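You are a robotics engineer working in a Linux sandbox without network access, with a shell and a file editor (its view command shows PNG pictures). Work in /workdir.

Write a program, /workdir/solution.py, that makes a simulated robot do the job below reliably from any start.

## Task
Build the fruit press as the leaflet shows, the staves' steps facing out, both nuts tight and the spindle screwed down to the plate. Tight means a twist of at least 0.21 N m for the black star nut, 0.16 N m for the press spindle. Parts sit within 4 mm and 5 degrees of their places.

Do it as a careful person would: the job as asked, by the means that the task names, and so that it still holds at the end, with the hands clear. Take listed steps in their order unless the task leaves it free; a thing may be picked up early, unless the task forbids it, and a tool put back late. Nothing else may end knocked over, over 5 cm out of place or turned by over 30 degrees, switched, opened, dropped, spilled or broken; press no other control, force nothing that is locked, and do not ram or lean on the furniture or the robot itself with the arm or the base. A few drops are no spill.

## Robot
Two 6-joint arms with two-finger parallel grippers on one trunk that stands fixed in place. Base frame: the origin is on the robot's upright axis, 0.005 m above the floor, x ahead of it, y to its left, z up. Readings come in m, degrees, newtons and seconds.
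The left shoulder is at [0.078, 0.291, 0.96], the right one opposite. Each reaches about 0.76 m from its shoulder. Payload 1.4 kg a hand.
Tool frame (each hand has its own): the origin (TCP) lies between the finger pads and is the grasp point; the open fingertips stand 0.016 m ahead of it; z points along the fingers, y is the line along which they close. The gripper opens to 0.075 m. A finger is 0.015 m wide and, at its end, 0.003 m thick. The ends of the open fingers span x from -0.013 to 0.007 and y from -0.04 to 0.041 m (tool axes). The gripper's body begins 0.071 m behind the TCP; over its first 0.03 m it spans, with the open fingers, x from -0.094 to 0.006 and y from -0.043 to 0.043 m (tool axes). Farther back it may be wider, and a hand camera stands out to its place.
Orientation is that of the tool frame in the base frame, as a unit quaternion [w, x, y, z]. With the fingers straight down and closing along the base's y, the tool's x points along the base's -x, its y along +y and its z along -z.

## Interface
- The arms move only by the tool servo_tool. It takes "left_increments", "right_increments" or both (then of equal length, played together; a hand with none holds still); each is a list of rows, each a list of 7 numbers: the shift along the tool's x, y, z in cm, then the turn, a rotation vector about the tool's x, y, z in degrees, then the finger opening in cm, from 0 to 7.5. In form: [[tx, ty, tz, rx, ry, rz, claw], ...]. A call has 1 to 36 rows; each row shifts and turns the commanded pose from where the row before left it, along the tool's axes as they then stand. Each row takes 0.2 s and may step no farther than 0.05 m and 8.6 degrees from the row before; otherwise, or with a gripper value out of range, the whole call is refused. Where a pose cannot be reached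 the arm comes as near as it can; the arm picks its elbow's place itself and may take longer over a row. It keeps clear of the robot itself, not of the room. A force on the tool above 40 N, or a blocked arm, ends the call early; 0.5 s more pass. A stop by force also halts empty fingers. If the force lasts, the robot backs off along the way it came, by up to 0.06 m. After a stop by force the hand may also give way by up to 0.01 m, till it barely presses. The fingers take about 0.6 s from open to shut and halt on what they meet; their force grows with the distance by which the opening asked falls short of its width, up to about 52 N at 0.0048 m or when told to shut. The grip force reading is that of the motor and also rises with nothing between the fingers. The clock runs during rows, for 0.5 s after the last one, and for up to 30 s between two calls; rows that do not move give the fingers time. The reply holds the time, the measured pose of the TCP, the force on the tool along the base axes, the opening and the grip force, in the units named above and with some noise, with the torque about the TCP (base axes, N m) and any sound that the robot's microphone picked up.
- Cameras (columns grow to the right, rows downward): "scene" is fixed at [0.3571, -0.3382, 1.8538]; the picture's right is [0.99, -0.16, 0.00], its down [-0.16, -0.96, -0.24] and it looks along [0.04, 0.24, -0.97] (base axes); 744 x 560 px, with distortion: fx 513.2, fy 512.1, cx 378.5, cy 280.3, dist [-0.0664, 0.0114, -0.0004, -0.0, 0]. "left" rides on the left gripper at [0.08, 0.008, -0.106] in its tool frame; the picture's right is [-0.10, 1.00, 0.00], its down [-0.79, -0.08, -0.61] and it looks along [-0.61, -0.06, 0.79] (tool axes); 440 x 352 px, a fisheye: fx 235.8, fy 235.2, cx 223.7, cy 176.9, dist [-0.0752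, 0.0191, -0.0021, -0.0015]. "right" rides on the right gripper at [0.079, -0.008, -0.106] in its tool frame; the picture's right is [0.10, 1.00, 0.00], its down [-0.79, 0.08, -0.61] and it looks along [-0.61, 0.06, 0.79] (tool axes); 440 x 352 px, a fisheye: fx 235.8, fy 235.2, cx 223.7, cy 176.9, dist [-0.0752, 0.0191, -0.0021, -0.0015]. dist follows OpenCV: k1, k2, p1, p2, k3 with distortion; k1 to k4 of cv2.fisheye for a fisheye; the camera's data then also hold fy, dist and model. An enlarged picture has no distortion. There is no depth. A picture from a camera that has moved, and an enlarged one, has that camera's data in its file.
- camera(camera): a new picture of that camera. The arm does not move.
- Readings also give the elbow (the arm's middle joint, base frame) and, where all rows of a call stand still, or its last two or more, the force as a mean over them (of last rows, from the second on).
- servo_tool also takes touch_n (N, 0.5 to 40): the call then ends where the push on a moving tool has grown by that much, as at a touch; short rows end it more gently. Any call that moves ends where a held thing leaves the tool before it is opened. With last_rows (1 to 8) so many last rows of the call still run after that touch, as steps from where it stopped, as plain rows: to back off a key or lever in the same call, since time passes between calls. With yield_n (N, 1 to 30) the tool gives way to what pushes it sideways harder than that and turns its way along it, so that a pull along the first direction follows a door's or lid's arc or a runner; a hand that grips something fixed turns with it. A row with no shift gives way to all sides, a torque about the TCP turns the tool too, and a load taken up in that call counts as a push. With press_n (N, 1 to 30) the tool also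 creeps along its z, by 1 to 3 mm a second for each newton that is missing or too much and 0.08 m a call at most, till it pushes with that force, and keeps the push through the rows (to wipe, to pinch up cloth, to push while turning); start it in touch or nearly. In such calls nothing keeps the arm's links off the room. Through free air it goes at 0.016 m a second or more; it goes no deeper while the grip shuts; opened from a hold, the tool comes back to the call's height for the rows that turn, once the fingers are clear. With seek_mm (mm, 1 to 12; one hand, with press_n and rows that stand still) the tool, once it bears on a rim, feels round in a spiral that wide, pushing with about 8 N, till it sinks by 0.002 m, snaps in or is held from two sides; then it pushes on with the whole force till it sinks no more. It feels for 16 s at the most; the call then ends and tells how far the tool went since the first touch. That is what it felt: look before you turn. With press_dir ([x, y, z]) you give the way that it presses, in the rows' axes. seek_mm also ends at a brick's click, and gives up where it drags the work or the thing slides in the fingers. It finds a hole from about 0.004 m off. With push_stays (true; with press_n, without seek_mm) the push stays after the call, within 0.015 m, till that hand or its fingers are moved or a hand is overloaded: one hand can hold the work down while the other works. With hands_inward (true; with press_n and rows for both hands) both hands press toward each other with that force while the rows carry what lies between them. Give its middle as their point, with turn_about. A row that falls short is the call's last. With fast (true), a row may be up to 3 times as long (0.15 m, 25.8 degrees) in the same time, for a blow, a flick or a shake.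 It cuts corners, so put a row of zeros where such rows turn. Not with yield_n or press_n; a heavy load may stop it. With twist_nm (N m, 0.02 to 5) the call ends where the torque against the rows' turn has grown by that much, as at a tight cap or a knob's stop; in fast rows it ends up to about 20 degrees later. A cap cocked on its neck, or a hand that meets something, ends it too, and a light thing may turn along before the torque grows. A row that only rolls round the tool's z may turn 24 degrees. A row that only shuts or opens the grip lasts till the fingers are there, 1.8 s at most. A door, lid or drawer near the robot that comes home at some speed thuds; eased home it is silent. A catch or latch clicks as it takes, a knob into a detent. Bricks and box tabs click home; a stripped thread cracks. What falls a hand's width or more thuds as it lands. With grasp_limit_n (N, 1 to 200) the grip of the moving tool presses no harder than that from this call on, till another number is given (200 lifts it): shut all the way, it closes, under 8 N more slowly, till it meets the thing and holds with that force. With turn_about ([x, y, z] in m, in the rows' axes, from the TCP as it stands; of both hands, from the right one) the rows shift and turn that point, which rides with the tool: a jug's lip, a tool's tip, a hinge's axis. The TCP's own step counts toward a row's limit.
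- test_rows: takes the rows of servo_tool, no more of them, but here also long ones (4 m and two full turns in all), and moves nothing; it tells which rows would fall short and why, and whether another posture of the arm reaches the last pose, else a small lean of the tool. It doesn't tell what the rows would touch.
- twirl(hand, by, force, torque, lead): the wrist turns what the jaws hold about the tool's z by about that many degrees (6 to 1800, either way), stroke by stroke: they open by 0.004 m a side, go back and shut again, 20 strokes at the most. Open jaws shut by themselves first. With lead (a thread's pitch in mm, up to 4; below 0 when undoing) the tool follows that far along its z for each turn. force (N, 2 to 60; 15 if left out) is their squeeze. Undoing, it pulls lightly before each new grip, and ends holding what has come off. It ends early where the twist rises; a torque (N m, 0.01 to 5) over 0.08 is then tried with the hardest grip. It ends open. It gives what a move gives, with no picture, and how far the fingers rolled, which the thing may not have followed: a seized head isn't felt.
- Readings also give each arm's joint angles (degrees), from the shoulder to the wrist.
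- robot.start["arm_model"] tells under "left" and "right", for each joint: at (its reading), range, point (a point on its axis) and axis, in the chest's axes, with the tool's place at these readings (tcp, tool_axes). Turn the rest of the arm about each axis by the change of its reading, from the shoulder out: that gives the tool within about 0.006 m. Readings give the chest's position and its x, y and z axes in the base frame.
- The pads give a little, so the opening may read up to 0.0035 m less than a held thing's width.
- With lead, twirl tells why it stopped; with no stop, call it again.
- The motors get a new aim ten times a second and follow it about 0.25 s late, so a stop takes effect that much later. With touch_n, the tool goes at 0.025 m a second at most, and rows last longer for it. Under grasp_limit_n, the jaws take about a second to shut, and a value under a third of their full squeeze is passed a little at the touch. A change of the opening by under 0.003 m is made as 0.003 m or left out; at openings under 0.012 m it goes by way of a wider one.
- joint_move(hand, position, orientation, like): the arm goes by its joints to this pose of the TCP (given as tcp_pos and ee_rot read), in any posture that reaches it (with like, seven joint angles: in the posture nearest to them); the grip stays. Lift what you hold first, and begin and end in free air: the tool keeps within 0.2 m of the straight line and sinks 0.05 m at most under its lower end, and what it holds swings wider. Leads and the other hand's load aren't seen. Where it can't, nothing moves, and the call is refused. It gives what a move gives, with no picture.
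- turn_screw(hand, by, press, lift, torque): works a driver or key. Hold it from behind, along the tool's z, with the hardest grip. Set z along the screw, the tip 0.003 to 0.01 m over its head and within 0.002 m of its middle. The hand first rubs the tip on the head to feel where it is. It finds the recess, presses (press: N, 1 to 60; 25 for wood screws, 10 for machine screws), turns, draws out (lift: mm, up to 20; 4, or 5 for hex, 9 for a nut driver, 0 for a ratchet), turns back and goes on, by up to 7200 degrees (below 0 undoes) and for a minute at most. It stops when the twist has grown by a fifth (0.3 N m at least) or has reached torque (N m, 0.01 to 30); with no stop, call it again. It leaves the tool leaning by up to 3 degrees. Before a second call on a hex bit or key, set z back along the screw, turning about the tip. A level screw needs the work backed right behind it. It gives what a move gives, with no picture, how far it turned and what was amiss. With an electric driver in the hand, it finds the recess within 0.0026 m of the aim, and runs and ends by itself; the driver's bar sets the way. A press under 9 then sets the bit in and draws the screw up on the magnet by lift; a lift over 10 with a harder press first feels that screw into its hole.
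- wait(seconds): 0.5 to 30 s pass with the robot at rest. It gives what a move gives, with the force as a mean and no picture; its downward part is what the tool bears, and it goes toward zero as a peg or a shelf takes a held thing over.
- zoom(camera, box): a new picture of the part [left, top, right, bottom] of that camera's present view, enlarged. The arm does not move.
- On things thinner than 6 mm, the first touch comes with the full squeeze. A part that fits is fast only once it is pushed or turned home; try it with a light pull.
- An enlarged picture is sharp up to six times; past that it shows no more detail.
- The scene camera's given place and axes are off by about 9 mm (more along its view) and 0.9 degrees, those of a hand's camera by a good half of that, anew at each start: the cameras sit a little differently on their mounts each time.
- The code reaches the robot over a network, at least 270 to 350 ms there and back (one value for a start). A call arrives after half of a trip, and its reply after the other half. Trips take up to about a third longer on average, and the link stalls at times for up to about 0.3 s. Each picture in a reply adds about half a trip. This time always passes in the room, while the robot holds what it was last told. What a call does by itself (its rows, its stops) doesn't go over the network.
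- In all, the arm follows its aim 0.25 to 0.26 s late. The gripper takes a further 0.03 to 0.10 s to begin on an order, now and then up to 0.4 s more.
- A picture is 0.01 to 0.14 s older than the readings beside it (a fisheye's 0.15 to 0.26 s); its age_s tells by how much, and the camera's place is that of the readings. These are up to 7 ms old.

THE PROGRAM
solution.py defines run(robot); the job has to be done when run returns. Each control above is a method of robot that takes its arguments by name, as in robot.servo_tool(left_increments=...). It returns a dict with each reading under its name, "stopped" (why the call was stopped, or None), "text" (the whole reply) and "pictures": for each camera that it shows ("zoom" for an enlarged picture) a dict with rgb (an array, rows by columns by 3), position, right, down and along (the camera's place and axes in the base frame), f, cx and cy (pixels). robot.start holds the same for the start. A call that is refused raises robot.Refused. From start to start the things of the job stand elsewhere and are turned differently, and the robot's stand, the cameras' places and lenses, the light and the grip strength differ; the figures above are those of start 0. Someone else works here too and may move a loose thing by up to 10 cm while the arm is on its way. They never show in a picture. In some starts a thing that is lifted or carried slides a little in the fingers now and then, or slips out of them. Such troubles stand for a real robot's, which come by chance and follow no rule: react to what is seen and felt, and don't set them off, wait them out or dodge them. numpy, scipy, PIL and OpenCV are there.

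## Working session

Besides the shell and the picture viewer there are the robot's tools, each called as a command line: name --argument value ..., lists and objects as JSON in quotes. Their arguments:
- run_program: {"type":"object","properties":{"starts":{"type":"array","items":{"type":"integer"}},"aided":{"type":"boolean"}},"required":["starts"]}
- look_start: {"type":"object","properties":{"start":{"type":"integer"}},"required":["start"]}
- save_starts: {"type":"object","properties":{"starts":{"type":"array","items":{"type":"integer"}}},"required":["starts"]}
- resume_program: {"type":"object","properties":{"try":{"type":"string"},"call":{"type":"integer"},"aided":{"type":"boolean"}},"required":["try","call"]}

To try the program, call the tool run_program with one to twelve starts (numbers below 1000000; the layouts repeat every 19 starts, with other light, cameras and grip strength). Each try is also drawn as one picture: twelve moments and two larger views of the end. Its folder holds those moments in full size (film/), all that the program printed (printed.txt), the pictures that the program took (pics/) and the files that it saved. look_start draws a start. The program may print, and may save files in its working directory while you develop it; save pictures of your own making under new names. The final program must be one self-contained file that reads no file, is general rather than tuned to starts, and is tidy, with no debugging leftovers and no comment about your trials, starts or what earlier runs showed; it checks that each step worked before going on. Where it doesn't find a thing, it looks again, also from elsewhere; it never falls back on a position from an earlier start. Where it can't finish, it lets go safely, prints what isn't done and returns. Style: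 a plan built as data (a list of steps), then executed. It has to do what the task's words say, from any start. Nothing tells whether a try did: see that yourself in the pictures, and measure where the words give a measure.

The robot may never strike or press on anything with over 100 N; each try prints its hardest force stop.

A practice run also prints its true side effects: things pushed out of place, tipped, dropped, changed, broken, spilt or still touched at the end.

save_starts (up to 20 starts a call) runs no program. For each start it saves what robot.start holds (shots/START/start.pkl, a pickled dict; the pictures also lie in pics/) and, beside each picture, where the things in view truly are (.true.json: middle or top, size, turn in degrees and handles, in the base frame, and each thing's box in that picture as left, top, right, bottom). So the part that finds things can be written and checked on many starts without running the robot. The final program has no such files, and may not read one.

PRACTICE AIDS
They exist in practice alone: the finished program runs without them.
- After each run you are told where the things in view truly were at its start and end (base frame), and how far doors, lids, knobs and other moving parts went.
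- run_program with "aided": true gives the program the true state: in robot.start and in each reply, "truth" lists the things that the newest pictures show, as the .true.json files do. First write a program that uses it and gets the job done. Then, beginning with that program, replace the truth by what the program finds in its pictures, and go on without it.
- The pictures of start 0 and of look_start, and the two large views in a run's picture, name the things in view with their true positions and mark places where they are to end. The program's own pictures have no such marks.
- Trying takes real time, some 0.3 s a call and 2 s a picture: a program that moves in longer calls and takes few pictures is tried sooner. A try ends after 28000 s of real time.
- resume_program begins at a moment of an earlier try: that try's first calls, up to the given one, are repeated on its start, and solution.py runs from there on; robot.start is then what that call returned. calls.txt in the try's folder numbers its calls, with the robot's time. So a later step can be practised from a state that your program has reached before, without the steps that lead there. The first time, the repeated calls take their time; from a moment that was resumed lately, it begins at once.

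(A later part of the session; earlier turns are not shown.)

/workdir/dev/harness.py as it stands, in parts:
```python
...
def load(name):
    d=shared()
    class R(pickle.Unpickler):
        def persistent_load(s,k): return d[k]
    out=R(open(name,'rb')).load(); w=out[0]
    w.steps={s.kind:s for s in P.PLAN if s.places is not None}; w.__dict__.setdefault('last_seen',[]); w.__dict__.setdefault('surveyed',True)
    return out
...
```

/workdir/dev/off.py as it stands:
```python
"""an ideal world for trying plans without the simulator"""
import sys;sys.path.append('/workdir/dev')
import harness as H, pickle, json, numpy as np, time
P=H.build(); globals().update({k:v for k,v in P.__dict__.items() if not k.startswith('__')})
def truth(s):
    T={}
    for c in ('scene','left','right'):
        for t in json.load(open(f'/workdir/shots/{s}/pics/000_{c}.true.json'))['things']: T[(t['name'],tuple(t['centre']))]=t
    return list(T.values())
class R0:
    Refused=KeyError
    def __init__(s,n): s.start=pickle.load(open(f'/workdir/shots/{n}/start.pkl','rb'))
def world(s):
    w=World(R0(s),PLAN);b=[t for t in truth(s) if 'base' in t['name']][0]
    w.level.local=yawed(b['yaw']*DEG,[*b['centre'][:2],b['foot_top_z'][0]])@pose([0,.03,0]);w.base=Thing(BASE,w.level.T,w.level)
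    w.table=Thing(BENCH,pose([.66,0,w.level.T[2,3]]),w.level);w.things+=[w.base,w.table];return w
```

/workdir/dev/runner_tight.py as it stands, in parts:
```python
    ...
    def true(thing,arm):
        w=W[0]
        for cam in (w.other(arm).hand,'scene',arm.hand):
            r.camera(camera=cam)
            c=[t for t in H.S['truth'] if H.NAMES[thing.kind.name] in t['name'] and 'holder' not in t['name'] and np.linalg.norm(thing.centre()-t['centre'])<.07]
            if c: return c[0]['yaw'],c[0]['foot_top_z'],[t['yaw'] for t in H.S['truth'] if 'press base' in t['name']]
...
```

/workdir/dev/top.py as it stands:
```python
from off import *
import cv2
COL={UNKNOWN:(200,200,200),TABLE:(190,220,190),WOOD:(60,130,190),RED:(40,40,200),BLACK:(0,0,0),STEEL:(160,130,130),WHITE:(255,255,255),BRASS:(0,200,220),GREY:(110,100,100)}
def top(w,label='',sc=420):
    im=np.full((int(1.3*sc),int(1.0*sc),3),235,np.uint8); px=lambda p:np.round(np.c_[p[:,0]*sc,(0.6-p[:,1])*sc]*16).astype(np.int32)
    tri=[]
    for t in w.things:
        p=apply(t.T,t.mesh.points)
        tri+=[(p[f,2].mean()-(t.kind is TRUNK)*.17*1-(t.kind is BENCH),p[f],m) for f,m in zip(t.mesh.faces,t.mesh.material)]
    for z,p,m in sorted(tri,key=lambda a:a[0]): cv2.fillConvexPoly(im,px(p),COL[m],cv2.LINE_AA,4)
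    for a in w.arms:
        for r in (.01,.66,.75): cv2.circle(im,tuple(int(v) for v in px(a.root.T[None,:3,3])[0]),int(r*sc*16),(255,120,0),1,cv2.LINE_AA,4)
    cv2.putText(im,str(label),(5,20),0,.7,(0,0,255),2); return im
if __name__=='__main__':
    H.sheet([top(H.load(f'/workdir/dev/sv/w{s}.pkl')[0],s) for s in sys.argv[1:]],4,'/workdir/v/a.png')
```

View /workdir/runs/036_start1003/film.png

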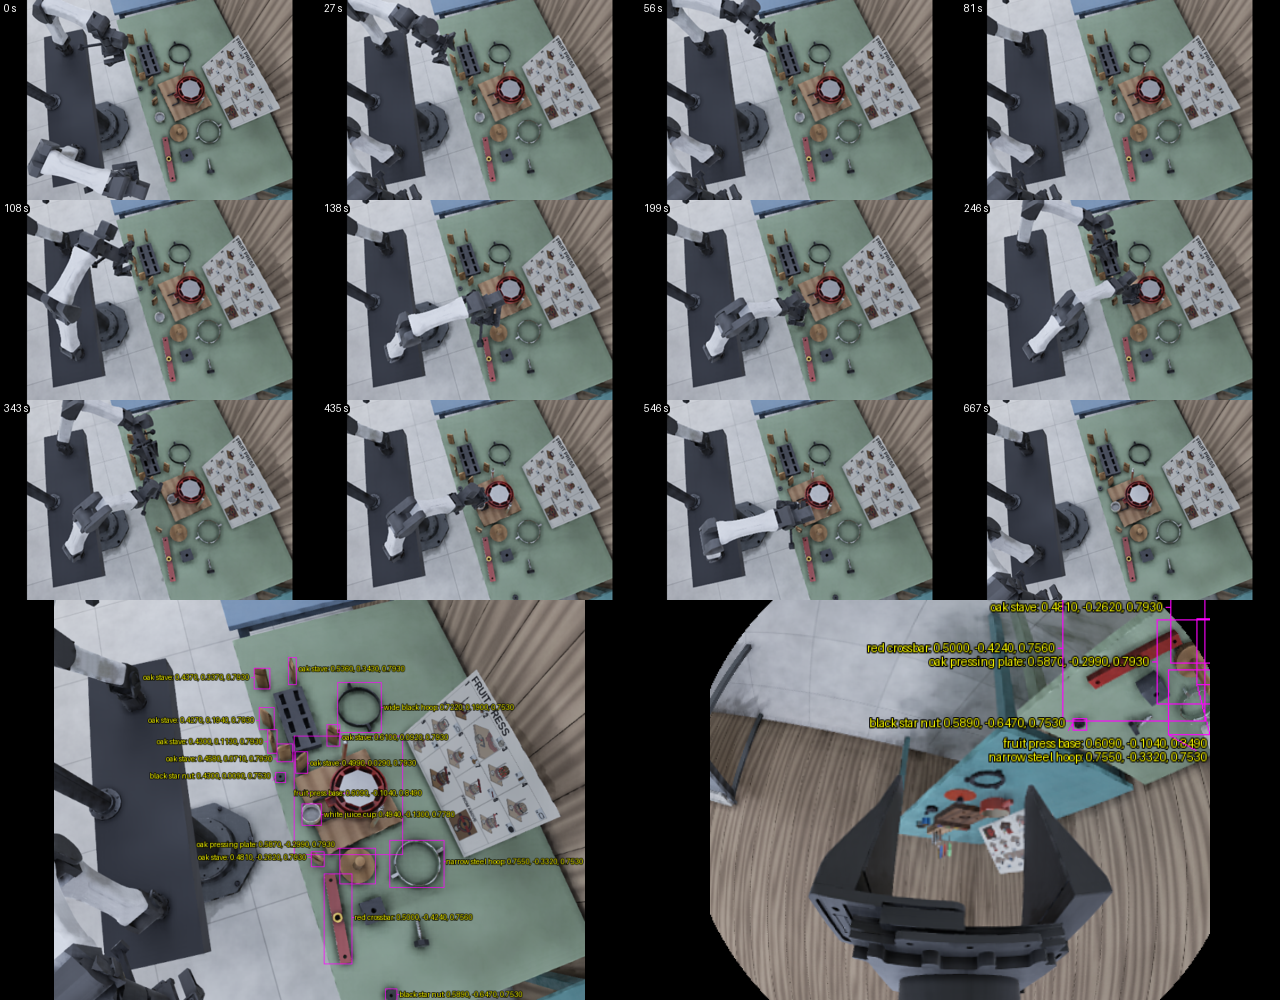

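View /workdir/runs/036_start1006/film.png

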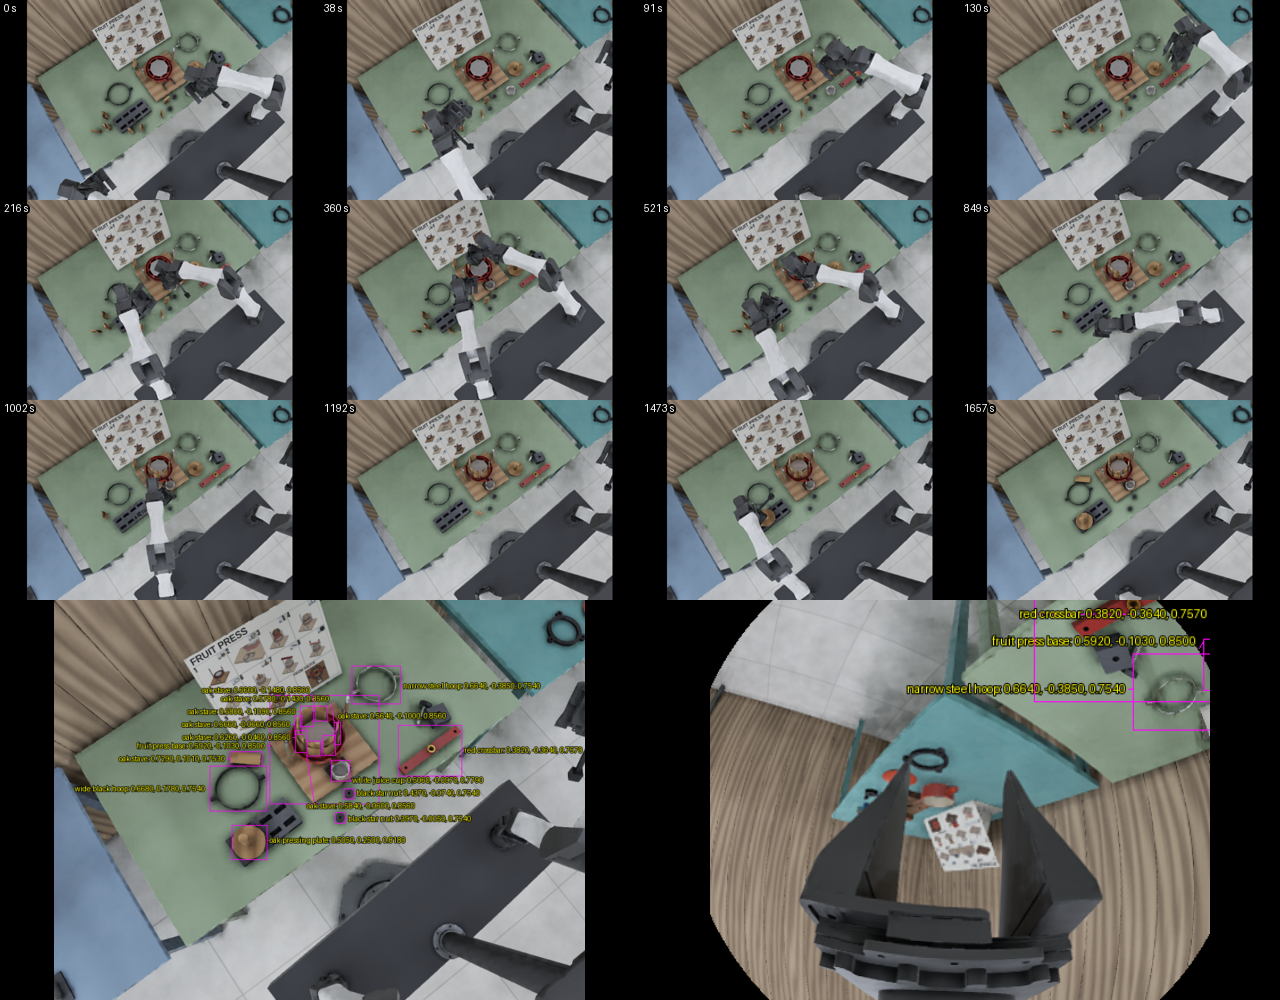

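```bash
cd /workdir; cat dev/mock.py; cat dev/runner.py; ls dev dev/sv; ls shots | wc -l
```

```text
"""dry run with an ideal arm and no cameras"""
from off import *
from multiprocessing import Pool
import traceback,os
from top import top
loud='-v' in sys.argv
def one(s):
    out=[]; t0=time.time()
    P.LOG=(lambda *a:print(*a) if not any(k in str(a[0]) for k in ('settle','nudge','seen','dipped','pushed','stroke','watch')) else None) if loud else (lambda *a:out.append('\n    !'+str(a[2])+str(a[3][-4:])) if a[0]=='TROUBLE' else None)
    P.print=lambda *a:out.append(' '+' '.join(a)[:60]) if 'Setback' not in a[0] else None
    w,_,_=H.load(f'/workdir/dev/sv/w{s}.pkl'); hits={}
    if w.missing(BAR):
        t=[t for t in truth(s) if 'cross' in t['name']][0]; b=[t for t in truth(s) if 'press base' in t['name']][0]
        d=apply(w.base.T,(0,-.0298,0))-np.r_[b['centre'][:2],0]; w.things.append(Thing(BAR,yawed(t['yaw']*DEG,np.r_[t['centre'][:2],-.0018]+d),w.level))
    def setq(a,q):
        a.q=a.aim=q
        for link,axis,place,angle in zip(a.links,JOINT_AXES,JOINT_PLACES,q+a.give()): link.parent.local=poses(place,axis_turn(axis,angle))
    def follow(a,path,learn=True,extra=0,**o):
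        path=np.array(path); who=sys._getframe(2).f_code.co_name+'/'+sys._getframe(3).f_code.co_name
        over=np.abs(np.clip(path,*JOINT_RANGE)-path).max()/DEG
        if over>0: hits['range '+who]=round(over)
        path=np.clip(path,*JOINT_RANGE)
        for t in w.obstacles(a)+[Shadow(w.other(a),.02)]:
            c=clearance(a,path[::2],[t]).min()
            if c<-.003 and not(getattr(t,'kind',0) is BENCH and c>-.008): k=who+' '+getattr(getattr(t,'kind',0),'name','arm'); hits[k]=min(hits.get(k,0),round(c*1e3))
        setq(a,path[-1]); a.torque=np.zeros(3)
        if who.startswith('tighten') and sys._getframe(2).f_locals.get('height',1)<0: a.torque=np.ones(3)+0
    def grip(a,opening,squeeze=200):
        a.opening=float(np.clip(opening,0,WIDE_OPEN))
        if a.held: return
        a.width=a.opening
        if opening==0:
            for t in w.things:
                if len(t.kind.grasps):
                    o=inv(a.tool.T)@t.T@t.kind.grasps; m=norm(o[:,:3,3],axis=1)+.015*norm(o[:,:3,:3]-np.eye(3),axis=(1,2))
                    if m.min()<.005: a.width=t.kind.widths[(m+(t.kind.costs>=PASSING)+.01*(t.kind is STAVE and t.T[2,2]>.9 and t.kind.costs[m.argmin()]>=PASSING)*(t.kind.widths>.03)).argmin()]; out.append('' if t.parent is w.base else f' {t.kind.name[:3]}{a.hand[0].upper()}'+('(%.1f)'%t.kind.costs[m.argmin()])*bool(t.kind.costs[m.argmin()]>.6))
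    Arm.follow=follow; Arm.grip=grip; Arm.regain=Arm.relax=lambda a:None; Arm.nudge=lambda a,c:setq(a,np.clip(a.q+c,*JOINT_RANGE))
    World.look=lambda *a,**k:.8; World.turned_round=lambda *a:False; World.review=lambda w:None
    for name in ('drag','pull_base'):
        f=P.__dict__.setdefault('_'+name,P.__dict__[name]); P.__dict__[name]=lambda *a,f=f,name=name:(out.append(' <'+name+'>'),f(*a))[1]
    ims=[]
    if '-p' in sys.argv:
        g=P.see; P.see=lambda w,e,t,*a:(sys._getframe(1).f_code.co_name!='reach_for' and t.kind is not STAVE or sys._getframe(1).f_code.co_name=='drag') and ims.append(top(w,f'{s} {t.kind.name}',300)) and 0
    if '-t' in sys.argv:
        def halt(w,t=None,*a): P.World=World; H.dump((w,t,0),f'/workdir/dev/sv/t{s}.pkl'); raise ValueError
        P.__dict__[os.environ.get('HALT','free_hands')]=halt
    P.World=lambda *a:w; P.World.park=World.park
    try: P.run(R0(s))
    except ValueError as e: out.append(traceback.format_exc()[-700:] if e.args else ' HALT')
    except Exception: out.append(traceback.format_exc()[-700:])
    if ims: H.sheet(ims[-10:],5,f'/workdir/v/m{s}.png')
    return f'{s:2d}'+''.join(x for k,x in enumerate(out) if x[:1]!='\n' or x not in out[:k])+f' {time.time()-t0:.0f}s\n      '+str({k:v for k,v in hits.items() if not k.startswith(('drag/','tighten/run nut','pull_base/','slide_in/run base','lower/insert base','work_down/lower base'))or 'range' in k})
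args=[int(a) for a in sys.argv[1:] if a[0]!='-'] or range(19)
for o in Pool(2,maxtasksperchild=1).imap(one,args,1): print(o,flush=True)
import sys;sys.path.append('/workdir/dev')
import harness as H, traceback, os, re, json, collections
def run(robot):
    P,r=H.begin(robot); P.print=H.LOG
    cfg=json.load(open('/workdir/dev/cfg.json')); n=H.which(robot); H.LOG('start',n,os.getcwd())
    if n not in cfg['full'] and cfg['short']: P.PLAN=[s for s in P.PLAN if not s.torque]
    count=collections.Counter(); lift=P.Arm.lift
    def lift2(a,*h):
        lift(a,*h)
        if a.held and sys._getframe(1).f_code.co_name=='pick_up':
            k=a.held.kind.name; count[k]+=1
            if f'{k}{count[k]} ' in cfg['drop'].get(str(n),''):
                H.LOG('INJECTED DROP',k); lift(a,.03); a.grip(a.width+.012); a.robot.wait(seconds=.5); a.grip(0); raise P.Stopped('injected')
    P.Arm.lift=lift2
    try: P.run(r)
    except Exception: H.LOG(traceback.format_exc()); print(traceback.format_exc()[-400:])
dev:
__pycache__
armcal.py
build.py
c_vision_old.py
cal.pkl
cal1.pkl
cal2.pkl
cfg.json
collect_cal.py
det.py
ed.py
fitarm.py
fitarm2.py
fitbase.py
fitbase2.py
fitbase3.py
fitfinger.py
harness.py
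jobcost.py
k0.py
lib.py
man.py
mock.py
off.py
plans.py
plot.py
runner.py
runner_all.py
runner_tight.py
shapes.py
stands.py
stat.py
sv
swingstat.py
t.py
t2.py
t3.py
t4.py
t5.py
t6.py
t7.py
t8.py
top.py

dev/sv:
0.pkl
1.pkl
10.pkl
11.pkl
12.pkl
13.pkl
14.pkl
15.pkl
16.pkl
17.pkl
18.pkl
2.pkl
3.pkl
4.pkl
5.pkl
6.pkl
7.pkl
8.pkl
9.pkl
t13.pkl
t15.pkl
t5.pkl
t57.pkl
t8.pkl
w0.pkl
w1.pkl
w10.pkl
w11.pkl
w12.pkl
w13.pkl
w14.pkl
w15.pkl
w16.pkl
w17.pkl
w18.pkl
w2.pkl
w21.pkl
w25.pkl
w26.pkl
w3.pkl
w31.pkl
w4.pkl
w44.pkl
w5.pkl
w50.pkl
w53.pkl
w54.pkl
w57.pkl
w6.pkl
w63.pkl
w64.pkl
w7.pkl
w8.pkl
w9.pkl
96
```

```bash
cd /workdir; cat dev/off.py dev/harness.py dev/top.py; cat dev/stands.py | head -40; ls shots/20 shots/20/pics; python -c "
import json
d=json.load(open('shots/20/pics/000_scene.true.json'))
for t in (d if isinstance(d,list) else d['things']): print({k:v for k,v in t.items() if k!='box'})
" | cut -c1-220
```

```text
"""an ideal world for trying plans without the simulator"""
import sys;sys.path.append('/workdir/dev')
import harness as H, pickle, json, numpy as np, time
P=H.build(); globals().update({k:v for k,v in P.__dict__.items() if not k.startswith('__')})
def truth(s):
    T={}
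    for c in ('scene','left','right'):
        for t in json.load(open(f'/workdir/shots/{s}/pics/000_{c}.true.json'))['things']: T[(t['name'],tuple(t['centre']))]=t
    return list(T.values())
class R0:
    Refused=KeyError
    def __init__(s,n): s.start=pickle.load(open(f'/workdir/shots/{n}/start.pkl','rb'))
def world(s):
    w=World(R0(s),PLAN);b=[t for t in truth(s) if 'base' in t['name']][0]
    w.level.local=yawed(b['yaw']*DEG,[*b['centre'][:2],b['foot_top_z'][0]])@pose([0,.03,0]);w.base=Thing(BASE,w.level.T,w.level)
    w.table=Thing(BENCH,pose([.66,0,w.level.T[2,3]]),w.level);w.things+=[w.base,w.table];return w
"""development runner: builds module `press` from src, logs, saves checkpoints"""
import sys,os,types,glob,pickle,time,traceback,shutil
for k in ('OMP_NUM_THREADS','OPENBLAS_NUM_THREADS'): os.environ[k]='1'
import numpy as np, cv2
cv2.setNumThreads(1)
np.set_printoptions(precision=2,suppress=True,linewidth=220)
S={'calls':0,'time':0,'out':None,'fits':0,'truth':None,'robot':None,'pics':True,'t0':time.time()}
def LOG(*a):
    print(f"[{S['calls']} {S['time']:.0f}]",*[round(float(x),3) if isinstance(x,float) else x for x in a],file=S['out'],flush=True)
def overlay(view,found=None,size=420,bodies=None):
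    sc=size/max(view.size)
    im=cv2.resize(view.rgb[:,:,::-1],None,fx=sc,fy=sc,interpolation=cv2.INTER_CUBIC)
    if bodies is not None:
        R=P.Rendering(view,[b for b in dict.fromkeys([*bodies,*view.blockers]) if view.shows(b)]); found=[(P.Edges(R,b,4,500),0,0) for b in bodies if b in R.placed]
    for e,*_ in found:
        if e.view is not view or not len(e.points): continue
        l,g,b=e.match(1.5); uv=(view.pixels(l)+.5)*sc-.5
        for p,w in zip(np.clip(uv,-9,9999),b): cv2.circle(im,(int(p[0]*16),int(p[1]*16)),10,(255,255,0) if w>.5 else (255,0,255),-1,cv2.LINE_AA,4)
    return im
def sheet(ims,cols,name):
    H=max(i.shape[0] for i in ims);W=max(i.shape[1] for i in ims);n=-(-len(ims)//cols)
    o=np.zeros((H*n,W*min(cols,len(ims)),3),np.uint8)
    for k,i in enumerate(ims): o[k//cols*H:k//cols*H+i.shape[0],k%cols*W:k%cols*W+i.shape[1]]=i
    cv2.imwrite(name,o)
def DEBUG_FIT(views,found):
    S['last']=views,found
    if S['pics'] and S['out'] and views and not hasattr(views[0],'old') and sys._getframe(2).f_code.co_name!='try_pose':
        S['fits']+=1; sheet([overlay(v,found) for v in views],4,f"o/{S['calls']:04d}_{S['fits']%1000:03d}.jpg")
def build(src='/workdir/src'):
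    global P
    P=types.ModuleType('press'); sys.modules['press']=P
    P.__dict__.update(LOG=LOG,DEBUG_FIT=DEBUG_FIT,CHECKPOINT=checkpoint,COMPARE=compare,TRACE=lambda:[f"{f.name}:{f.lineno}" for f in traceback.extract_tb(sys.exc_info()[2])])
    for f in sorted(glob.glob(src+'/[a-z]_*.py')): exec(compile(open(f).read(),f,'exec'),P.__dict__)
    P.View.__getstate__=lambda v:{**v.__dict__,'colour':None}
    def back(v,d): v.__dict__.update(d); v.colour=P.log_colours(v.rgb,v.gain)
    P.View.__setstate__=back
    init=P.View.__init__
    def init2(v,picture,camera,gain): init(v,picture,camera,gain); v.gain=gain
    P.View.__init__=init2
    return P
def shared():
    d={'robot':S['robot'],'grip':P.GRIPPER_MESH}
    for k,v in P.__dict__.items():
        if isinstance(v,P.Kind): d[k]=v; d[k+'.mesh']=v.mesh
    for i,m in enumerate(P.FINGER_MESHES+P.LINK_MESHES[:4]): d[f'm{i}']=m
    return d
def dump(obj,name):
    ids={id(v):k for k,v in shared().items() if v is not None}
    class W(pickle.Pickler):
        def persistent_id(s,o): return ids.get(id(o))
    with open(name,'wb') as f: W(f).dump(obj)
def load(name):
    d=shared()
    class R(pickle.Unpickler):
        def persistent_load(s,k): return d[k]
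    out=R(open(name,'rb')).load(); w=out[0]
    w.steps={s.kind:s for s in P.PLAN if s.places is not None}; w.__dict__.setdefault('last_seen',[]); w.__dict__.setdefault('surveyed',True)
    return out
def checkpoint(world,tag,extra=None):
    if S['out']: dump((world,extra,S['calls']),f"ck/{S['calls']:04d}_{S['time']:.1f}_{tag}.pkl"); LOG('CHECKPOINT',tag,'real',round(time.time()-S['t0']),'cpu',round(time.process_time()),'MB',__import__('resource').getrusage(0).ru_maxrss>>10)
NAMES={'base':'press base','cup':'cup','stave':'stave','black hoop':'black hoop','steel hoop':'steel hoop','plate':'plate','crossbar':'crossbar','nut':'nut','spindle':'spindle'}
def compare(world,things,truth=None,log=LOG):
    """belief against the truth, both taken relative to the base"""
    truth=truth or S['truth']
    if not truth: return
    b=[t for t in truth if 'press base' in t['name']]
    if b: S['base']=b[0]
    b=S['base']; W=world.base.T; yaw=P.bearing(W[:3,0])
    M=P.yawed(yaw,[*b['centre'][:2],b['foot_top_z'][0]])@P.pose([0,.0298,0])@P.inv(W); out=[]
    for th in things:
        c=[t for t in truth if NAMES.get(th.kind.name,'?') in t['name']]
        if not c: continue
        p=P.apply(M,th.centre()); t=min(c,key=lambda t:P.norm(p-t['centre']))
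        e=(p-t['centre'])*1e3,P.wrap(P.bearing(th.T[:3,0])/P.DEG-t['yaw'],360/th.kind.turns)
        log('  truth',th.kind.name,e[0].round(1),'yaw',round(e[1],1),'tilt',round(np.degrees(np.arccos(min(th.T[2,2],1))),1),t['tilt'],'true z',round(1e3*(t['foot_top_z'][0]-b['foot_top_z'][0]))); out.append((th,t,*e))
    return out
class Spy:
    def __init__(s,robot): s._r=robot; s.start=robot.start; s.Refused=robot.Refused; S['truth']=robot.start.get('truth'); S['time']=robot.start.get('time_s',0)
    def __getattr__(s,name):
        def call(**k):
            try: r=getattr(s._r,name)(**k)
            except s.Refused as e: LOG('REFUSED',name,e); raise
            S['calls']+=1; S['time']=r.get('time_s',S['time']); S['truth']=r.pop('truth',S['truth']); S['reply']=r
            if S['out']: print(S['calls'],name,{a:(np.round(b,3).tolist() if 'increments' in a else b) for a,b in k.items()},repr(r['text']),file=S['raw'])
            if 'left_width' in r:
                extra=[l for l in r['text'].split('\n') if not l.startswith(('left_','right_','chest','time_s','left joints allow','right joints allow'))]
                if extra or r['stopped']: LOG('  !!',name,r['stopped'],extra)
            return r
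        return call
def begin(robot,src='/workdir/src'):
    for d in ('o','ck'): os.makedirs(d,exist_ok=True)
    shutil.copytree(src,'src',dirs_exist_ok=True)
    S['out']=open('log.txt','w'); S['raw']=open('raw.txt','w',buffering=1); S['robot']=Spy(robot); return build(os.path.abspath('src')),S['robot']
def resume(name):
    world,extra,S['calls']=load(name); return world,extra
def which(robot):
    """layout number, by the base's true place"""
    import json
    b=[t for t in robot.start.get('truth',[]) if 'press base' in t['name']]
    if not b: return -1
    def d(n): return min([np.linalg.norm(np.subtract(t['centre'],b[0]['centre'])[:2])+abs(t['yaw']-b[0]['yaw'])/300 for t in json.load(open(f'/workdir/shots/{n}/pics/000_scene.true.json'))['things'] if 'press base' in t['name']],default=9)
    return min(range(76),key=d)%19
from off import *
import cv2
COL={UNKNOWN:(200,200,200),TABLE:(190,220,190),WOOD:(60,130,190),RED:(40,40,200),BLACK:(0,0,0),STEEL:(160,130,130),WHITE:(255,255,255),BRASS:(0,200,220),GREY:(110,100,100)}
def top(w,label='',sc=420):
    im=np.full((int(1.3*sc),int(1.0*sc),3),235,np.uint8); px=lambda p:np.round(np.c_[p[:,0]*sc,(0.6-p[:,1])*sc]*16).astype(np.int32)
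    tri=[]
    for t in w.things:
        p=apply(t.T,t.mesh.points)
        tri+=[(p[f,2].mean()-(t.kind is TRUNK)*.17*1-(t.kind is BENCH),p[f],m) for f,m in zip(t.mesh.faces,t.mesh.material)]
    for z,p,m in sorted(tri,key=lambda a:a[0]): cv2.fillConvexPoly(im,px(p),COL[m],cv2.LINE_AA,4)
    for a in w.arms:
        for r in (.01,.66,.75): cv2.circle(im,tuple(int(v) for v in px(a.root.T[None,:3,3])[0]),int(r*sc*16),(255,120,0),1,cv2.LINE_AA,4)
    cv2.putText(im,str(label),(5,20),0,.7,(0,0,255),2); return im
if __name__=='__main__':
    H.sheet([top(H.load(f'/workdir/dev/sv/w{s}.pkl')[0],s) for s in sys.argv[1:]],4,'/workdir/v/a.png')
import json,sys,os,numpy as np
for l in map(int,sys.argv[1:]):
    for n in range(l,2000,19):
        if not os.path.exists(f'/workdir/shots/{n}'): continue
        T={}
        for c in ('scene','left','right'):
            for t in json.load(open(f'/workdir/shots/{n}/pics/000_{c}.true.json'))['things']: T[(t['name'],tuple(t['centre']))]=t
        b=[t for t in T.values() if 'press base' in t['name']][0]
        far=sorted([(round(float(min(np.hypot(t['centre'][0]-.06,t['centre'][1]-y) for y in (-.3,.3))),2),t['name'].split()[1][:5]) for t in T.values() if any(k in t['name'] for k in ('oak','hoop','nut','cross','juice','press spindle'))])[::-1][:4]
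        print(l,n,b['centre'][:2],b['yaw'],*[f'{k}{d}' for d,k in far])
shots/20:
pics
start.pkl

shots/20/pics:
000_left.json
000_left.png
000_left.true.json
000_right.json
000_right.png
000_right.true.json
000_scene.json
000_scene.png
000_scene.true.json
{'name': 'fruit press base', 'centre': [0.547, -0.051, 0.848], 'size': [0.25, 0.24, 0.207], 'yaw': -85.0, 'tilt': 0, 'foot_top_z': [0.744, 0.951]}
{'name': 'white juice cup', 'centre': [0.368, -0.086, 0.761], 'size': [0.056, 0.056, 0.034], 'yaw': -85.0, 'tilt': 0, 'foot_top_z': [0.744, 0.778]}
{'name': 'oak stave', 'centre': [0.688, 0.298, 0.792], 'size': [0.036, 0.013, 0.095], 'yaw': -6.0, 'tilt': 0, 'foot_top_z': [0.744, 0.839]}
{'name': 'oak stave', 'centre': [0.345, 0.388, 0.792], 'size': [0.036, 0.013, 0.095], 'yaw': -171.0, 'tilt': 0, 'foot_top_z': [0.744, 0.839]}
{'name': 'oak stave', 'centre': [0.531, 0.34, 0.792], 'size': [0.036, 0.013, 0.095], 'yaw': 165.0, 'tilt': 0, 'foot_top_z': [0.744, 0.839]}
{'name': 'oak stave', 'centre': [0.342, 0.354, 0.792], 'size': [0.036, 0.013, 0.095], 'yaw': -172.0, 'tilt': 0, 'foot_top_z': [0.744, 0.839]}
{'name': 'oak stave', 'centre': [0.286, 0.285, 0.792], 'size': [0.036, 0.013, 0.095], 'yaw': 18.0, 'tilt': 0, 'foot_top_z': [0.744, 0.839]}
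{'name': 'oak stave', 'centre': [0.403, 0.364, 0.792], 'size': [0.036, 0.013, 0.095], 'yaw': -62.0, 'tilt': 0, 'foot_top_z': [0.744, 0.839]}
{'name': 'oak stave', 'centre': [0.308, 0.18, 0.792], 'size': [0.036, 0.013, 0.095], 'yaw': 85.0, 'tilt': 0, 'foot_top_z': [0.744, 0.839]}
{'name': 'oak stave', 'centre': [0.469, 0.132, 0.792], 'size': [0.036, 0.013, 0.095], 'yaw': -31.0, 'tilt': 0, 'foot_top_z': [0.744, 0.839]}
{'name': 'wide black hoop', 'centre': [0.598, 0.181, 0.752], 'size': [0.182, 0.139, 0.016], 'yaw': 3.0, 'tilt': 0, 'foot_top_z': [0.744, 0.76]}
{'name': 'narrow steel hoop', 'centre': [0.628, -0.299, 0.752], 'size': [0.173, 0.13, 0.016], 'yaw': -85.0, 'tilt': 0, 'foot_top_z': [0.744, 0.76]}
{'name': 'oak pressing plate', 'centre': [0.416, -0.284, 0.792], 'size': [0.099, 0.099, 0.096], 'yaw': -97.0, 'tilt': 0, 'foot_top_z': [0.744, 0.84]}
{'name': 'red crossbar', 'centre': [0.321, -0.271, 0.755], 'size': [0.236, 0.03, 0.022], 'yaw': -86.0, 'tilt': 0, 'foot_top_z': [0.744, 0.766]}
{'name': 'black star nut', 'centre': [0.382, 0.054, 0.752], 'size': [0.03, 0.03, 0.016], 'yaw': 78.0, 'tilt': 0, 'foot_top_z': [0.744, 0.76]}
{'name': 'black star nut', 'centre': [0.381, -0.004, 0.752], 'size': [0.03, 0.03, 0.016], 'yaw': -92.0, 'tilt': 0, 'foot_top_z': [0.744, 0.76]}
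```

```bash
cd /workdir; cat src/h_world.py
```

```text
# ---------------------------------------------------------------- what is known of the room

STOCK = [(RACK, 1), (BAR, 1), (PLATE, 1), (HOLDER, 1), (BLACK_HOOP, 1), (STAVE, 8), (CUP, 1), (STEEL_HOOP, 1),
         (SPINDLE, 1), (NUT, 2)]
SEEN_FIT = (0.5, 0.38)  # the least agreement of a thing that is there: on the table, and in the shade of the press


class World:
    """The arms, cameras and things, with one joint belief about where they all are."""

    def __init__(self, robot, plan):
        self.robot, self.belief = robot, Belief()
        self.steps = {step.kind: step for step in plan if step.places is not None}
        self.last_seen, self.surveyed = [], False
        self.arms = [Arm(robot, hand, self.belief) for hand in HANDS]
        self.eye = Eye(robot, "scene", Frame(camera_pose(robot.start["pictures"]["scene"])))
        self.belief.loosen(self.eye.frame, (7, 7, 14), 0.7)
        self.level = Frame(pose(0.74 * Z))
        self.things = [Thing(TRUNK, pose(), None)]
        self.table = self.base = self.leaflet = None
        self.parking = {arm: self.parking_posture(arm) for arm in self.arms}

    def parking_posture(self, arm):
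        """A folded posture, turned outward till the arm hides little from the scene camera."""
        postures = np.array([(yaw * np.sign(arm.root.T[1, 3]), -22, 100, 70, 0, 0) for yaw in (60, 80, 100, 115, 130)]) * DEG
        spots, lens = grid(np.linspace(0.25, 0.8, 8), np.linspace(-0.65, 0.55, 14), [0.75]), self.eye.frame.T[:3, 3]
        lines = (spots + np.linspace(0, 1, 25)[:, None, None] * (lens - spots)).reshape(-1, 3)
        hidden = [(cdist(lines, balls) < BALL_RADIUS).any(1).sum() for balls in arm.balls(arm.chain(postures), WIDE_OPEN)]
        return postures[np.argmin(hidden + 3 * np.arange(len(postures)))]

    def loose(self, kind):
        return [thing for thing in self.things if thing.kind is kind and thing.parent is self.level]

    def fitted(self, kind):
        return [thing for thing in self.things if thing.kind is kind and thing.parent is self.base]

    def at_rest(self):
        return [thing for thing in self.things if all(thing is not arm.held for arm in self.arms)]

    def reach(self, point):
        return min(norm((point - arm.root.T[:3, 3])[:2]) for arm in self.arms)

    def other(self, arm):
        return self.arms[arm is self.arms[0]]

    def obstacles(self, arm):
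        return [thing for thing in self.things if thing is not arm.held]

    def move(self, arm, q, alone=False):
        """Bring an arm to a posture, parking the other one first if it is in the way."""
        other = self.other(arm)
        way = route(arm, q, [*self.obstacles(arm), Shadow(other)])
        if not alone and (way is None or clearance(arm, q, [Shadow(other)]) < 0.015) and self.make_way(other):
            way = route(arm, q, [*self.obstacles(arm), Shadow(other)])
        if way is None:
            raise Blocked(f"the {arm.hand} arm finds no free way")
        arm.travel(way)
        if np.abs(arm.q - q).max() > 6 * DEG:
            raise Stopped(f"the {arm.hand} arm did not get where it was sent")

    def make_way(self, arm, alone=True):
        """Park an arm; gives whether it had to move."""
        away = norm(arm.q - self.parking[arm]) > 0.1 and not arm.held
        if away:
            self.move(arm, self.parking[arm], alone)
        return away

    def move_any(self, options, alone=False):
        """Make the first of some moves (arm, posture) for which there is a way; gives its arm, or None."""
        for arm, q in itertools.islice(options, 8):
            with contextlib.suppress(Blocked):
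                self.move(arm, q, alone)
                return arm
        return None

    def park(self):
        for arm in sorted(self.arms, key=lambda arm: -arm.tool.T[2, 3]):
            self.make_way(arm, alone=False)

    def pictures(self, eyes, points, margin=0.012):
        views = [view for view in (eye.at(points, margin) for eye in eyes) if view]
        for view in views:
            view.blockers = [body for arm in self.arms for body in arm.bodies]
        return views

    def frozen(self, views):
        """Make views independent of the arms' further moves."""
        blockers = [Frame(inv(self.level.T) @ body.T, self.level, body.mesh) for arm in self.arms for body in arm.bodies]
        for view in views:
            view.camera, view.blockers = Frame(inv(self.level.T) @ view.camera.T, self.level), blockers
        return views

    def look(self, eyes, bodies, reach=0.006, tries=1, regions=None):
        """Take pictures of some things and update the belief; gives how well the worst of them agrees."""
        regions = regions or [np.vstack([body.skin() for body in bodies])]
        views = [view for points in regions for view in self.pictures(eyes, points, 0.006 + reach)]
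        return best_fit(self.belief, views, bodies, self.things, reach, tries)

    def hidden(self, target, place, blockers):
        """The share of the lines of sight to the surroundings of a point that are cut off."""
        ends = target + 0.015 * np.array([X, Y, -X, -Y, Z, 3 * Z])[:, None]
        lines = ends + np.linspace(0.045, max(norm(place - target) - 0.06, 0.05), 30)[:, None] * unit(place - ends)
        return (room(lines, blockers, enough=0.005) < 0.002).mean()

    def peer(self, target, arms, distance, avoid=()):
        """Bring the camera of the handiest arm to where it looks down on a point, away from earlier viewpoints."""
        options = []
        for arm in arms:
            for q, place in zip(*viewpoints(arm, target, self.obstacles(arm), distance * np.array([1, 1.3, 1.7]), (-40, 0, 40))):
                way = unit(place - target)
                again = sum(np.exp(-norm(way - unit(old - target)) ** 2 / 0.3) for old in avoid)
                options.append((awkwardness(q) + 4 * norm(place - target) + 0.2 * norm(q - arm.q) + 3 * again - 3 * way[2], arm, q, place))
        options.sort(key=first)
        return self.move_any((arm, q) for _, arm, q, place in options if self.hidden(target + 0.04 * Z, place, self.things) < 0.5)

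    def watch(self, arm, target, postures=()):
        """Have the other hand's camera see where an arm works from the side; gives the cameras to use."""
        other, own = self.other(arm), unit(arm.eye.frame.T[:3, 3] - target)
        blockers, busy = [*self.obstacles(arm), Shadow(arm, 0)], Shadow(arm, 0.06, postures)

        def cost(place):
            return 3 * (unit(place - target) @ own) ** 4 + 4 * norm(place - target)

        q, places = viewpoints(other, target, [*self.things, busy], (0.24, 0.3, 0.38, 0.48, 0.6), (-40, 0, 40))
        costs = np.array([cost(place) for place in places]) + 0.5 * awkwardness(q) + 0.05 * norm(q - other.q, axis=1)
        options = sorted((costs[k] + 3 * self.hidden(target, places[k], blockers), k) for k in np.argsort(costs)[:120])
        here = other.eye.frame.T[:3, 3]
        staying = cost(here) + 3 * self.hidden(target, here, blockers) - 0.5
        if not other.eye.faces(target) or clearance(other, other.q, [busy]) < -0.01:
            staying = np.inf
        moves = [(other, q[k]) for total, k in options[:7] if total < staying]
        self.move_any(moves + [(other, self.parking[other])] * bool(staying == np.inf), alone=True)
        LOG("  watch", staying, options[:1], norm(other.eye.frame.T[:3, 3] - target), unit(other.eye.frame.T[:3, 3] - target) @ own)  # DEV
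        return [arm.eye, other.eye, self.eye]

    def work_area(self, round_point=None, radius=0.24):
        points = apply(self.table.T, grid(np.linspace(-0.36, 0.15, 18), np.linspace(-0.64, 0.64, 44), [0.0, 0.09]))
        return points if round_point is None else points[norm((points - round_point)[:, :2], axis=1) < radius]

    def locate_base(self, evidence, table, frame, height_doubt):
        """Move a frame that carries the base till the base agrees with the scene camera's pictures."""
        best = 0, self.belief.save()
        guesses = [guess for start in range(0, 360, 90)
                   for guess in evidence.candidates(BASE, [UPRIGHT], 2, table, (start + np.arange(0, 90, 7.5)) * DEG)]
        for _, T in sorted(guesses, key=first, reverse=True):
            frame.put(shifted(T, (frame.T - T)[2, 3] * Z), frame.parent)
            before = self.belief.reset(frame, (15, 15, height_doubt), (0, 0, 5)).save()
            best = max(best, (self.look([self.eye], [self.base], 0.025, 2), self.belief.save()), key=first)
            self.belief.restore(before)
            if best[0] > GOOD_FIT:
                break
        self.belief.restore(best[1])
        if best[0] < POOR_FIT:
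            raise Trouble("the press's base is nowhere to be seen")

    def find_furniture(self):
        for arm in self.arms:
            arm.travel([displaced(arm, arm.q, 0.1 * Z), self.parking[arm]])
        evidence = Evidence([self.eye.zoom((0, 0), self.eye.size)], self.level.T[2, 3])
        table = evidence.table()
        self.base = Thing(BASE, shifted(self.level.T, 1.8 * MM * Z), self.level)
        self.locate_base(evidence, table, self.level, 12)
        self.table = Thing(BENCH, shifted(table, (self.level.T - table)[2, 3] * Z), self.level)
        self.things[1:] = [self.base, self.table]
        views = self.frozen(evidence.views)
        yaws = bearing(table[:3, 0]) + np.arange(-130, -49, 5) * DEG
        guesses = [shifted(T, (self.level.T - T)[2, 3] * Z) for _, T in evidence.candidates(LEAFLET, [UPRIGHT], 3, table, yaws)]
        self.leaflet = max((self.try_pose(LEAFLET, T, views, 0.04) for T in guesses), key=lambda option: option[0].quality)[1]
        self.things.append(self.leaflet)

    def try_pose(self, kind, T, views, reach, tilt=0.0, instead=None):
        """Fit a supposed thing, maybe instead of a known one, to frozen views, leaving the belief alone."""
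        thing, belief = Thing(kind, T, self.level), Belief()
        turn = min(reach / kind.mesh.radius / DEG, 25)
        belief.loosen(thing, (reach / MM, reach / MM, tilt), (tilt, tilt, turn), pose(thing.centre()))
        for view in views:
            belief.loosen(view.camera, 0, 0.05 / norm(view.camera.T[:3, 3] - T[:3, 3]))
        return fit(belief, views, [thing], [other for other in self.things if other is not instead], reach, 160)[thing], thing

    def ways_round(self, kind, T, views, tilt, instead=None):
        """Fit a supposed thing as given, and then in the ways round that look much the same."""
        others = [T @ flip for flip in kind.flips if (T @ flip)[2, 2] > -0.7]
        return [self.try_pose(kind, turned, views, 0.004, tilt, instead) for turned in (T, *others)]

    def turned_round(self, eyes, thing):
        """Whether new pictures show a part the other way round than believed; the belief is put right."""
        if not thing.kind.flips:
            return False
        options = self.ways_round(thing.kind, thing.T, self.frozen(self.pictures(eyes, thing.skin())), 2, thing)
        result, likeliest = max(options, key=lambda option: support(option[0]))
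        LOG("  ways round", [round(support(option[0])) for option in options])  # DEV
        if support(result) < 1.1 * max(support(options[0][0]), 10):
            return False
        thing.put(likeliest.T, thing.parent)
        self.belief.reset(thing, 1.5, 2, pose(thing.centre()))
        return True

    def missing(self, kind):
        return dict(STOCK)[kind] - sum(thing.kind is kind for thing in self.things)

    def seats(self, kind):
        """The poses in which a kind of part can stand in its rack or holder, or sit on the press."""
        places = self.base.T @ self.steps[kind].places[::1 + kind.turns // 24 * 23] if kind in self.steps else []
        return [*[thing.T @ seat for thing in self.things for seat in SEATS.get((kind, thing.kind), ())], *places]

    def classify(self, thing):
        """Count a part as fitted if it sits at one of its places on the press, and else as loose."""
        if thing.kind in self.steps:
            step, local = self.steps[thing.kind], inv(self.base.T) @ thing.T
            thing.place = Frame(min(step.places, key=lambda T: norm(twist(inv(T) @ local) * np.repeat([1, 0.01], 3))), self.base)
            fitted = thing.sits_well(thread=step.thread)
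            thing.put(thing.T, self.base if fitted else self.level)
            thing.tight = thing.tight and thing.sits_well()

    def fit_table(self, views):
        self.things.remove(self.table)
        self.table.local = self.try_pose(BENCH, self.table.T, views, 0.03)[1].local
        self.things.append(self.table)

    def clear_views(self, views, thing, most=6):
        """The views that show a supposed thing best, from different sides."""
        skin, options, chosen = thing.skin(), [], []
        for view in views:
            uv = view.project(skin)
            if view.inside(uv).mean() > 0.5:
                others = [body for body in (*self.things, *view.blockers) if body is not self.table and view.overlap(body, thing)]
                depth = apply(inv(view.camera.T), skin)[:, 2]
                shown = (view.inside(uv) & (Rendering(view, others).cast(uv)[1] > depth)).mean()
                options.append([shown * np.sqrt(min(view.f / depth.mean(), 2000)), unit(view.camera.T[:3, 3] - skin[0]), view])
        while options and len(chosen) < most:
            options.sort(key=first)
            _, way, view = options.pop()
            chosen.append(view)
            for option in options:
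                option[0] *= 1 - 0.8 * np.exp(-norm(option[1] - way) ** 2 / 0.1)
        return chosen

    def recognise(self, kind, T, views, evidence):
        """Fit a supposed thing; gives its merit, from edges and colours, and the thing."""
        views = self.clear_views(views, Thing(kind, T, None))
        tilt = 0 if T[2, 2] > 0.99 and T[2, 3] < self.level.T[2, 3] + MM else 7
        options = [self.try_pose(kind, T, views, 0.007, tilt)]
        for turn in (45, 90, 135) if kind is STAVE and not tilt else ():
            if max(result.quality for result, _ in options) < GOOD_FIT:
                options.append(self.try_pose(kind, T @ yawed(turn * DEG), views, 0.007))
        T = max(options, key=lambda option: option[0].quality)[1].T
        result, thing = max(self.ways_round(kind, T, views, tilt), key=lambda option: support(option[0]))
        colour = evidence.score(kind, thing.T)
        LOG("   cand", kind.name, T[:3, 3], round(T[2, 2], 1), colour, *result)  # DEV
        return (result.count > 25) * min(result.quality, (result.quality + colour) * 0.62), thing

    def take_stock(self, views, thorough=False):
        """Add the missing things that frozen views show: upright, fallen or, if thorough, lying on other things."""
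        evidence = Evidence(views, self.level.T[2, 3])
        evidence.explain([thing for thing in self.things if thing is not self.table], views)
        for stage, (kind, _) in itertools.product(range(2 + thorough), STOCK):
            while self.missing(kind):
                sets = tumbled(kind) if stage == 2 else [kind.rests[stage:1 + 9 * stage] or kind.rests]
                guesses = [guess for rests in sets for guess in evidence.candidates(kind, rests, self.missing(kind) + 1 + stage % 2, self.table.T)]
                guesses += sorted(((evidence.score(kind, T), T) for T in self.seats(kind)), key=first)[-self.missing(kind) - 1:]
                options, found = [self.recognise(kind, T, views, evidence) for score, T in sorted(guesses, key=first)[-20:] if score > 0.1], []
                for merit, thing in sorted(options, key=first, reverse=True):
                    self.classify(thing)
                    if merit > FAIR_FIT and self.missing(kind) and self.plausible(thing):
                        found.append(thing)
                        self.things.append(thing)
                        self.may_have_moved(thing, 1.5, 3)
                if not found:
                    break
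                evidence.explain(found, views)

    def plausible(self, thing):
        """Whether a supposed thing rests on something and isn't inside anything."""
        points = np.vstack([thing.skin(), thing.centre()])
        if thing.parent is self.base:
            return room(points, self.fitted(thing.kind)) > -0.003
        solid = [other for other in self.things if other.kind not in (BENCH, LEAFLET) and (thing.kind, other.kind) not in SEATS]
        return room(points, solid) > -0.003 and room(points, self.things) < 0.005

    def may_have_moved(self, thing, mm, degrees):
        """Add doubt about where a thing stands; only one that lies askew may also have tilted."""
        askew = bool(thing.T[2, 2] < 0.9999)
        self.belief.loosen(thing, (mm, mm, 0.2 + askew), (2 * askew, 2 * askew, degrees), pose(thing.centre()))

    def search(self):
        """Look for missing parts: round where they were last seen, and then all over the table."""
        spots = apply(self.table.T, grid((-0.29, -0.06), np.linspace(-0.5, 0.5, 6), [0.02]))
        for target in [*self.last_seen, *sorted(spots, key=norm)]:
            if not any(map(self.missing, self.steps)):
                break
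            views, places = [], []
            while len(places) < 2 and (arm := self.peer(target, self.arms, 0.33, places)):
                places.append(arm.eye.frame.T[:3, 3])
                views += self.frozen(arm.eye.tiles(self.work_area(target)))
            self.park()
            self.take_stock(views + self.frozen(self.eye.tiles(self.work_area())), thorough=True)
            LOG("  searched", target, len(places), [kind.name for kind in self.steps if self.missing(kind)])  # DEV
            CHECKPOINT(self, "search", views)  # DEV
        self.last_seen = []

    def forget(self, thing):
        if thing is not self.base:
            self.things.remove(thing)
            self.last_seen.append(np.r_[thing.centre()[:2], self.level.T[2, 3] + 0.04])

    def check(self, things):
        """Look closely at some things that stand together, and forget those that aren't there."""
        arm = self.peer(np.mean([thing.centre() for thing in things], 0), self.arms, 0.26)
        for thing in things:
            fitted = thing.parent is self.base
            self.may_have_moved(thing, *((1, 1.5) if fitted else (4, 8)))
            if self.look([self.eye, *([arm.eye] if arm else [])], [thing, self.base][:1 + fitted], 0.008, 4) > SEEN_FIT[fitted]:
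                self.classify(thing)
            else:
                self.forget(thing)
            LOG("  checked", thing.kind.name, thing in self.things, thing.parent is self.base, thing.place and thing.off() / np.repeat([MM, DEG], 3))  # DEV

    def review(self):
        """See whether everything still is where it is believed to be, and search for what isn't."""
        self.may_have_moved(self.base, 1, 0.5)
        if self.look([self.eye], [self.base], 0.008, 2) < FAIR_FIT:
            self.park()
            self.may_have_moved(self.base, 10, 5)
            if self.look([self.eye], [self.base], 0.025, 4) < FAIR_FIT:
                self.locate_base(Evidence([self.eye.zoom((0, 0), self.eye.size)], self.level.T[2, 3]), self.table.T, self.base, 0)
        views = self.frozen(self.eye.tiles(self.work_area()))
        for thing in [thing for thing in self.things if thing.kind in dict(STOCK)]:
            result, seen = self.try_pose(thing.kind, thing.T, views, 0.004, instead=thing)
            if result.count > 60 and (result.quality < SEEN_FIT[thing.parent is self.base] or norm(seen.centre() - thing.centre()) > 0.006):
                LOG("  suspect", thing.kind.name, *result, (seen.centre() - thing.centre()) / MM)  # DEV
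                self.check([thing])
        self.search()

    def calibrate(self, arm):
        """Learn where a hand's camera sits and how far the joints' readings are off; gives views of the table."""
        for opening, reach in ((WIDE_OPEN, 0.014), (0.025, 0.004), (WIDE_OPEN, 0.003)):
            arm.grip(opening)
            tips = np.vstack([apply(finger.T, finger.mesh.points[:16]) for finger in arm.fingers])
            best_fit(self.belief, [arm.eye.at(tips, 0.015)], arm.fingers, [arm.tool], reach, 3 if reach > 0.01 else 1)
        target, seen, views = apply(self.base.T, (0, -0.01, 0.07)), [], []
        for attempt in range(10):
            q, place = viewpoints(arm, target, [*self.things, Shadow(self.other(arm), 0.04)], (0.33, 0.42, 0.52), (-50, 0, 50) if seen else (0,))
            high = arm.balls(arm.chain(q), WIDE_OPEN)[..., 2].min(1) > self.base.T[2, 3] + (0.24 if len(seen) > 2 else 0.28)
            q, place = q[high], place[high]
            fresh = cdist(q * [1.5, 1, 1, 1.5, 1.5, 0.6], np.array(seen) * [1.5, 1, 1, 1.5, 1.5, 0.6]).min(1) if seen else -np.abs(q[:, 4:]).sum(1)
            self.move_any((arm, posture) for posture in q[np.argsort(awkwardness(q) + 2 * norm(place - target, axis=1) - fresh)])
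            seen.append(arm.q)
            reach = np.clip(2 * self.belief.doubt(self.base, arm.eye.frame), 0.006, 0.05)
            quality = self.look([arm.eye], [self.base], reach, 8)
            LOG("  cal", arm.hand, arm.q / DEG, reach / MM, quality, arm.offsets() / DEG)  # DEV
            if attempt > 2 and quality > POOR_FIT:
                views.append(self.frozen(arm.eye.tiles(self.work_area(target, 0.36))))
            if len(views) == 3:
                return sum(views, [])
        raise Trouble(f"the {arm.hand} hand's camera does not recognise the base")

    def survey(self):
        self.find_furniture()
        views = []
        for arm in self.arms:
            views += self.calibrate(arm)
            side = np.sign((inv(self.table.T) @ arm.root.T)[1, 3] - (inv(self.table.T) @ self.other(arm).root.T)[1, 3])
            for aside in (0.2, 0.38):
                target = apply(self.table.T, (-0.2, (inv(self.table.T) @ self.base.T)[1, 3] + aside * side, 0.03))
                if self.peer(target, [arm], 0.34):
                    views += self.frozen(arm.eye.tiles(self.work_area(target)))
            self.park()
        self.look([self.eye], [self.base])
        views += self.frozen(self.eye.tiles(self.work_area()))
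        CHECKPOINT(self, "survey", views)  # DEV
        self.fit_table(views)
        self.take_stock(views)
        self.surveyed = True
```

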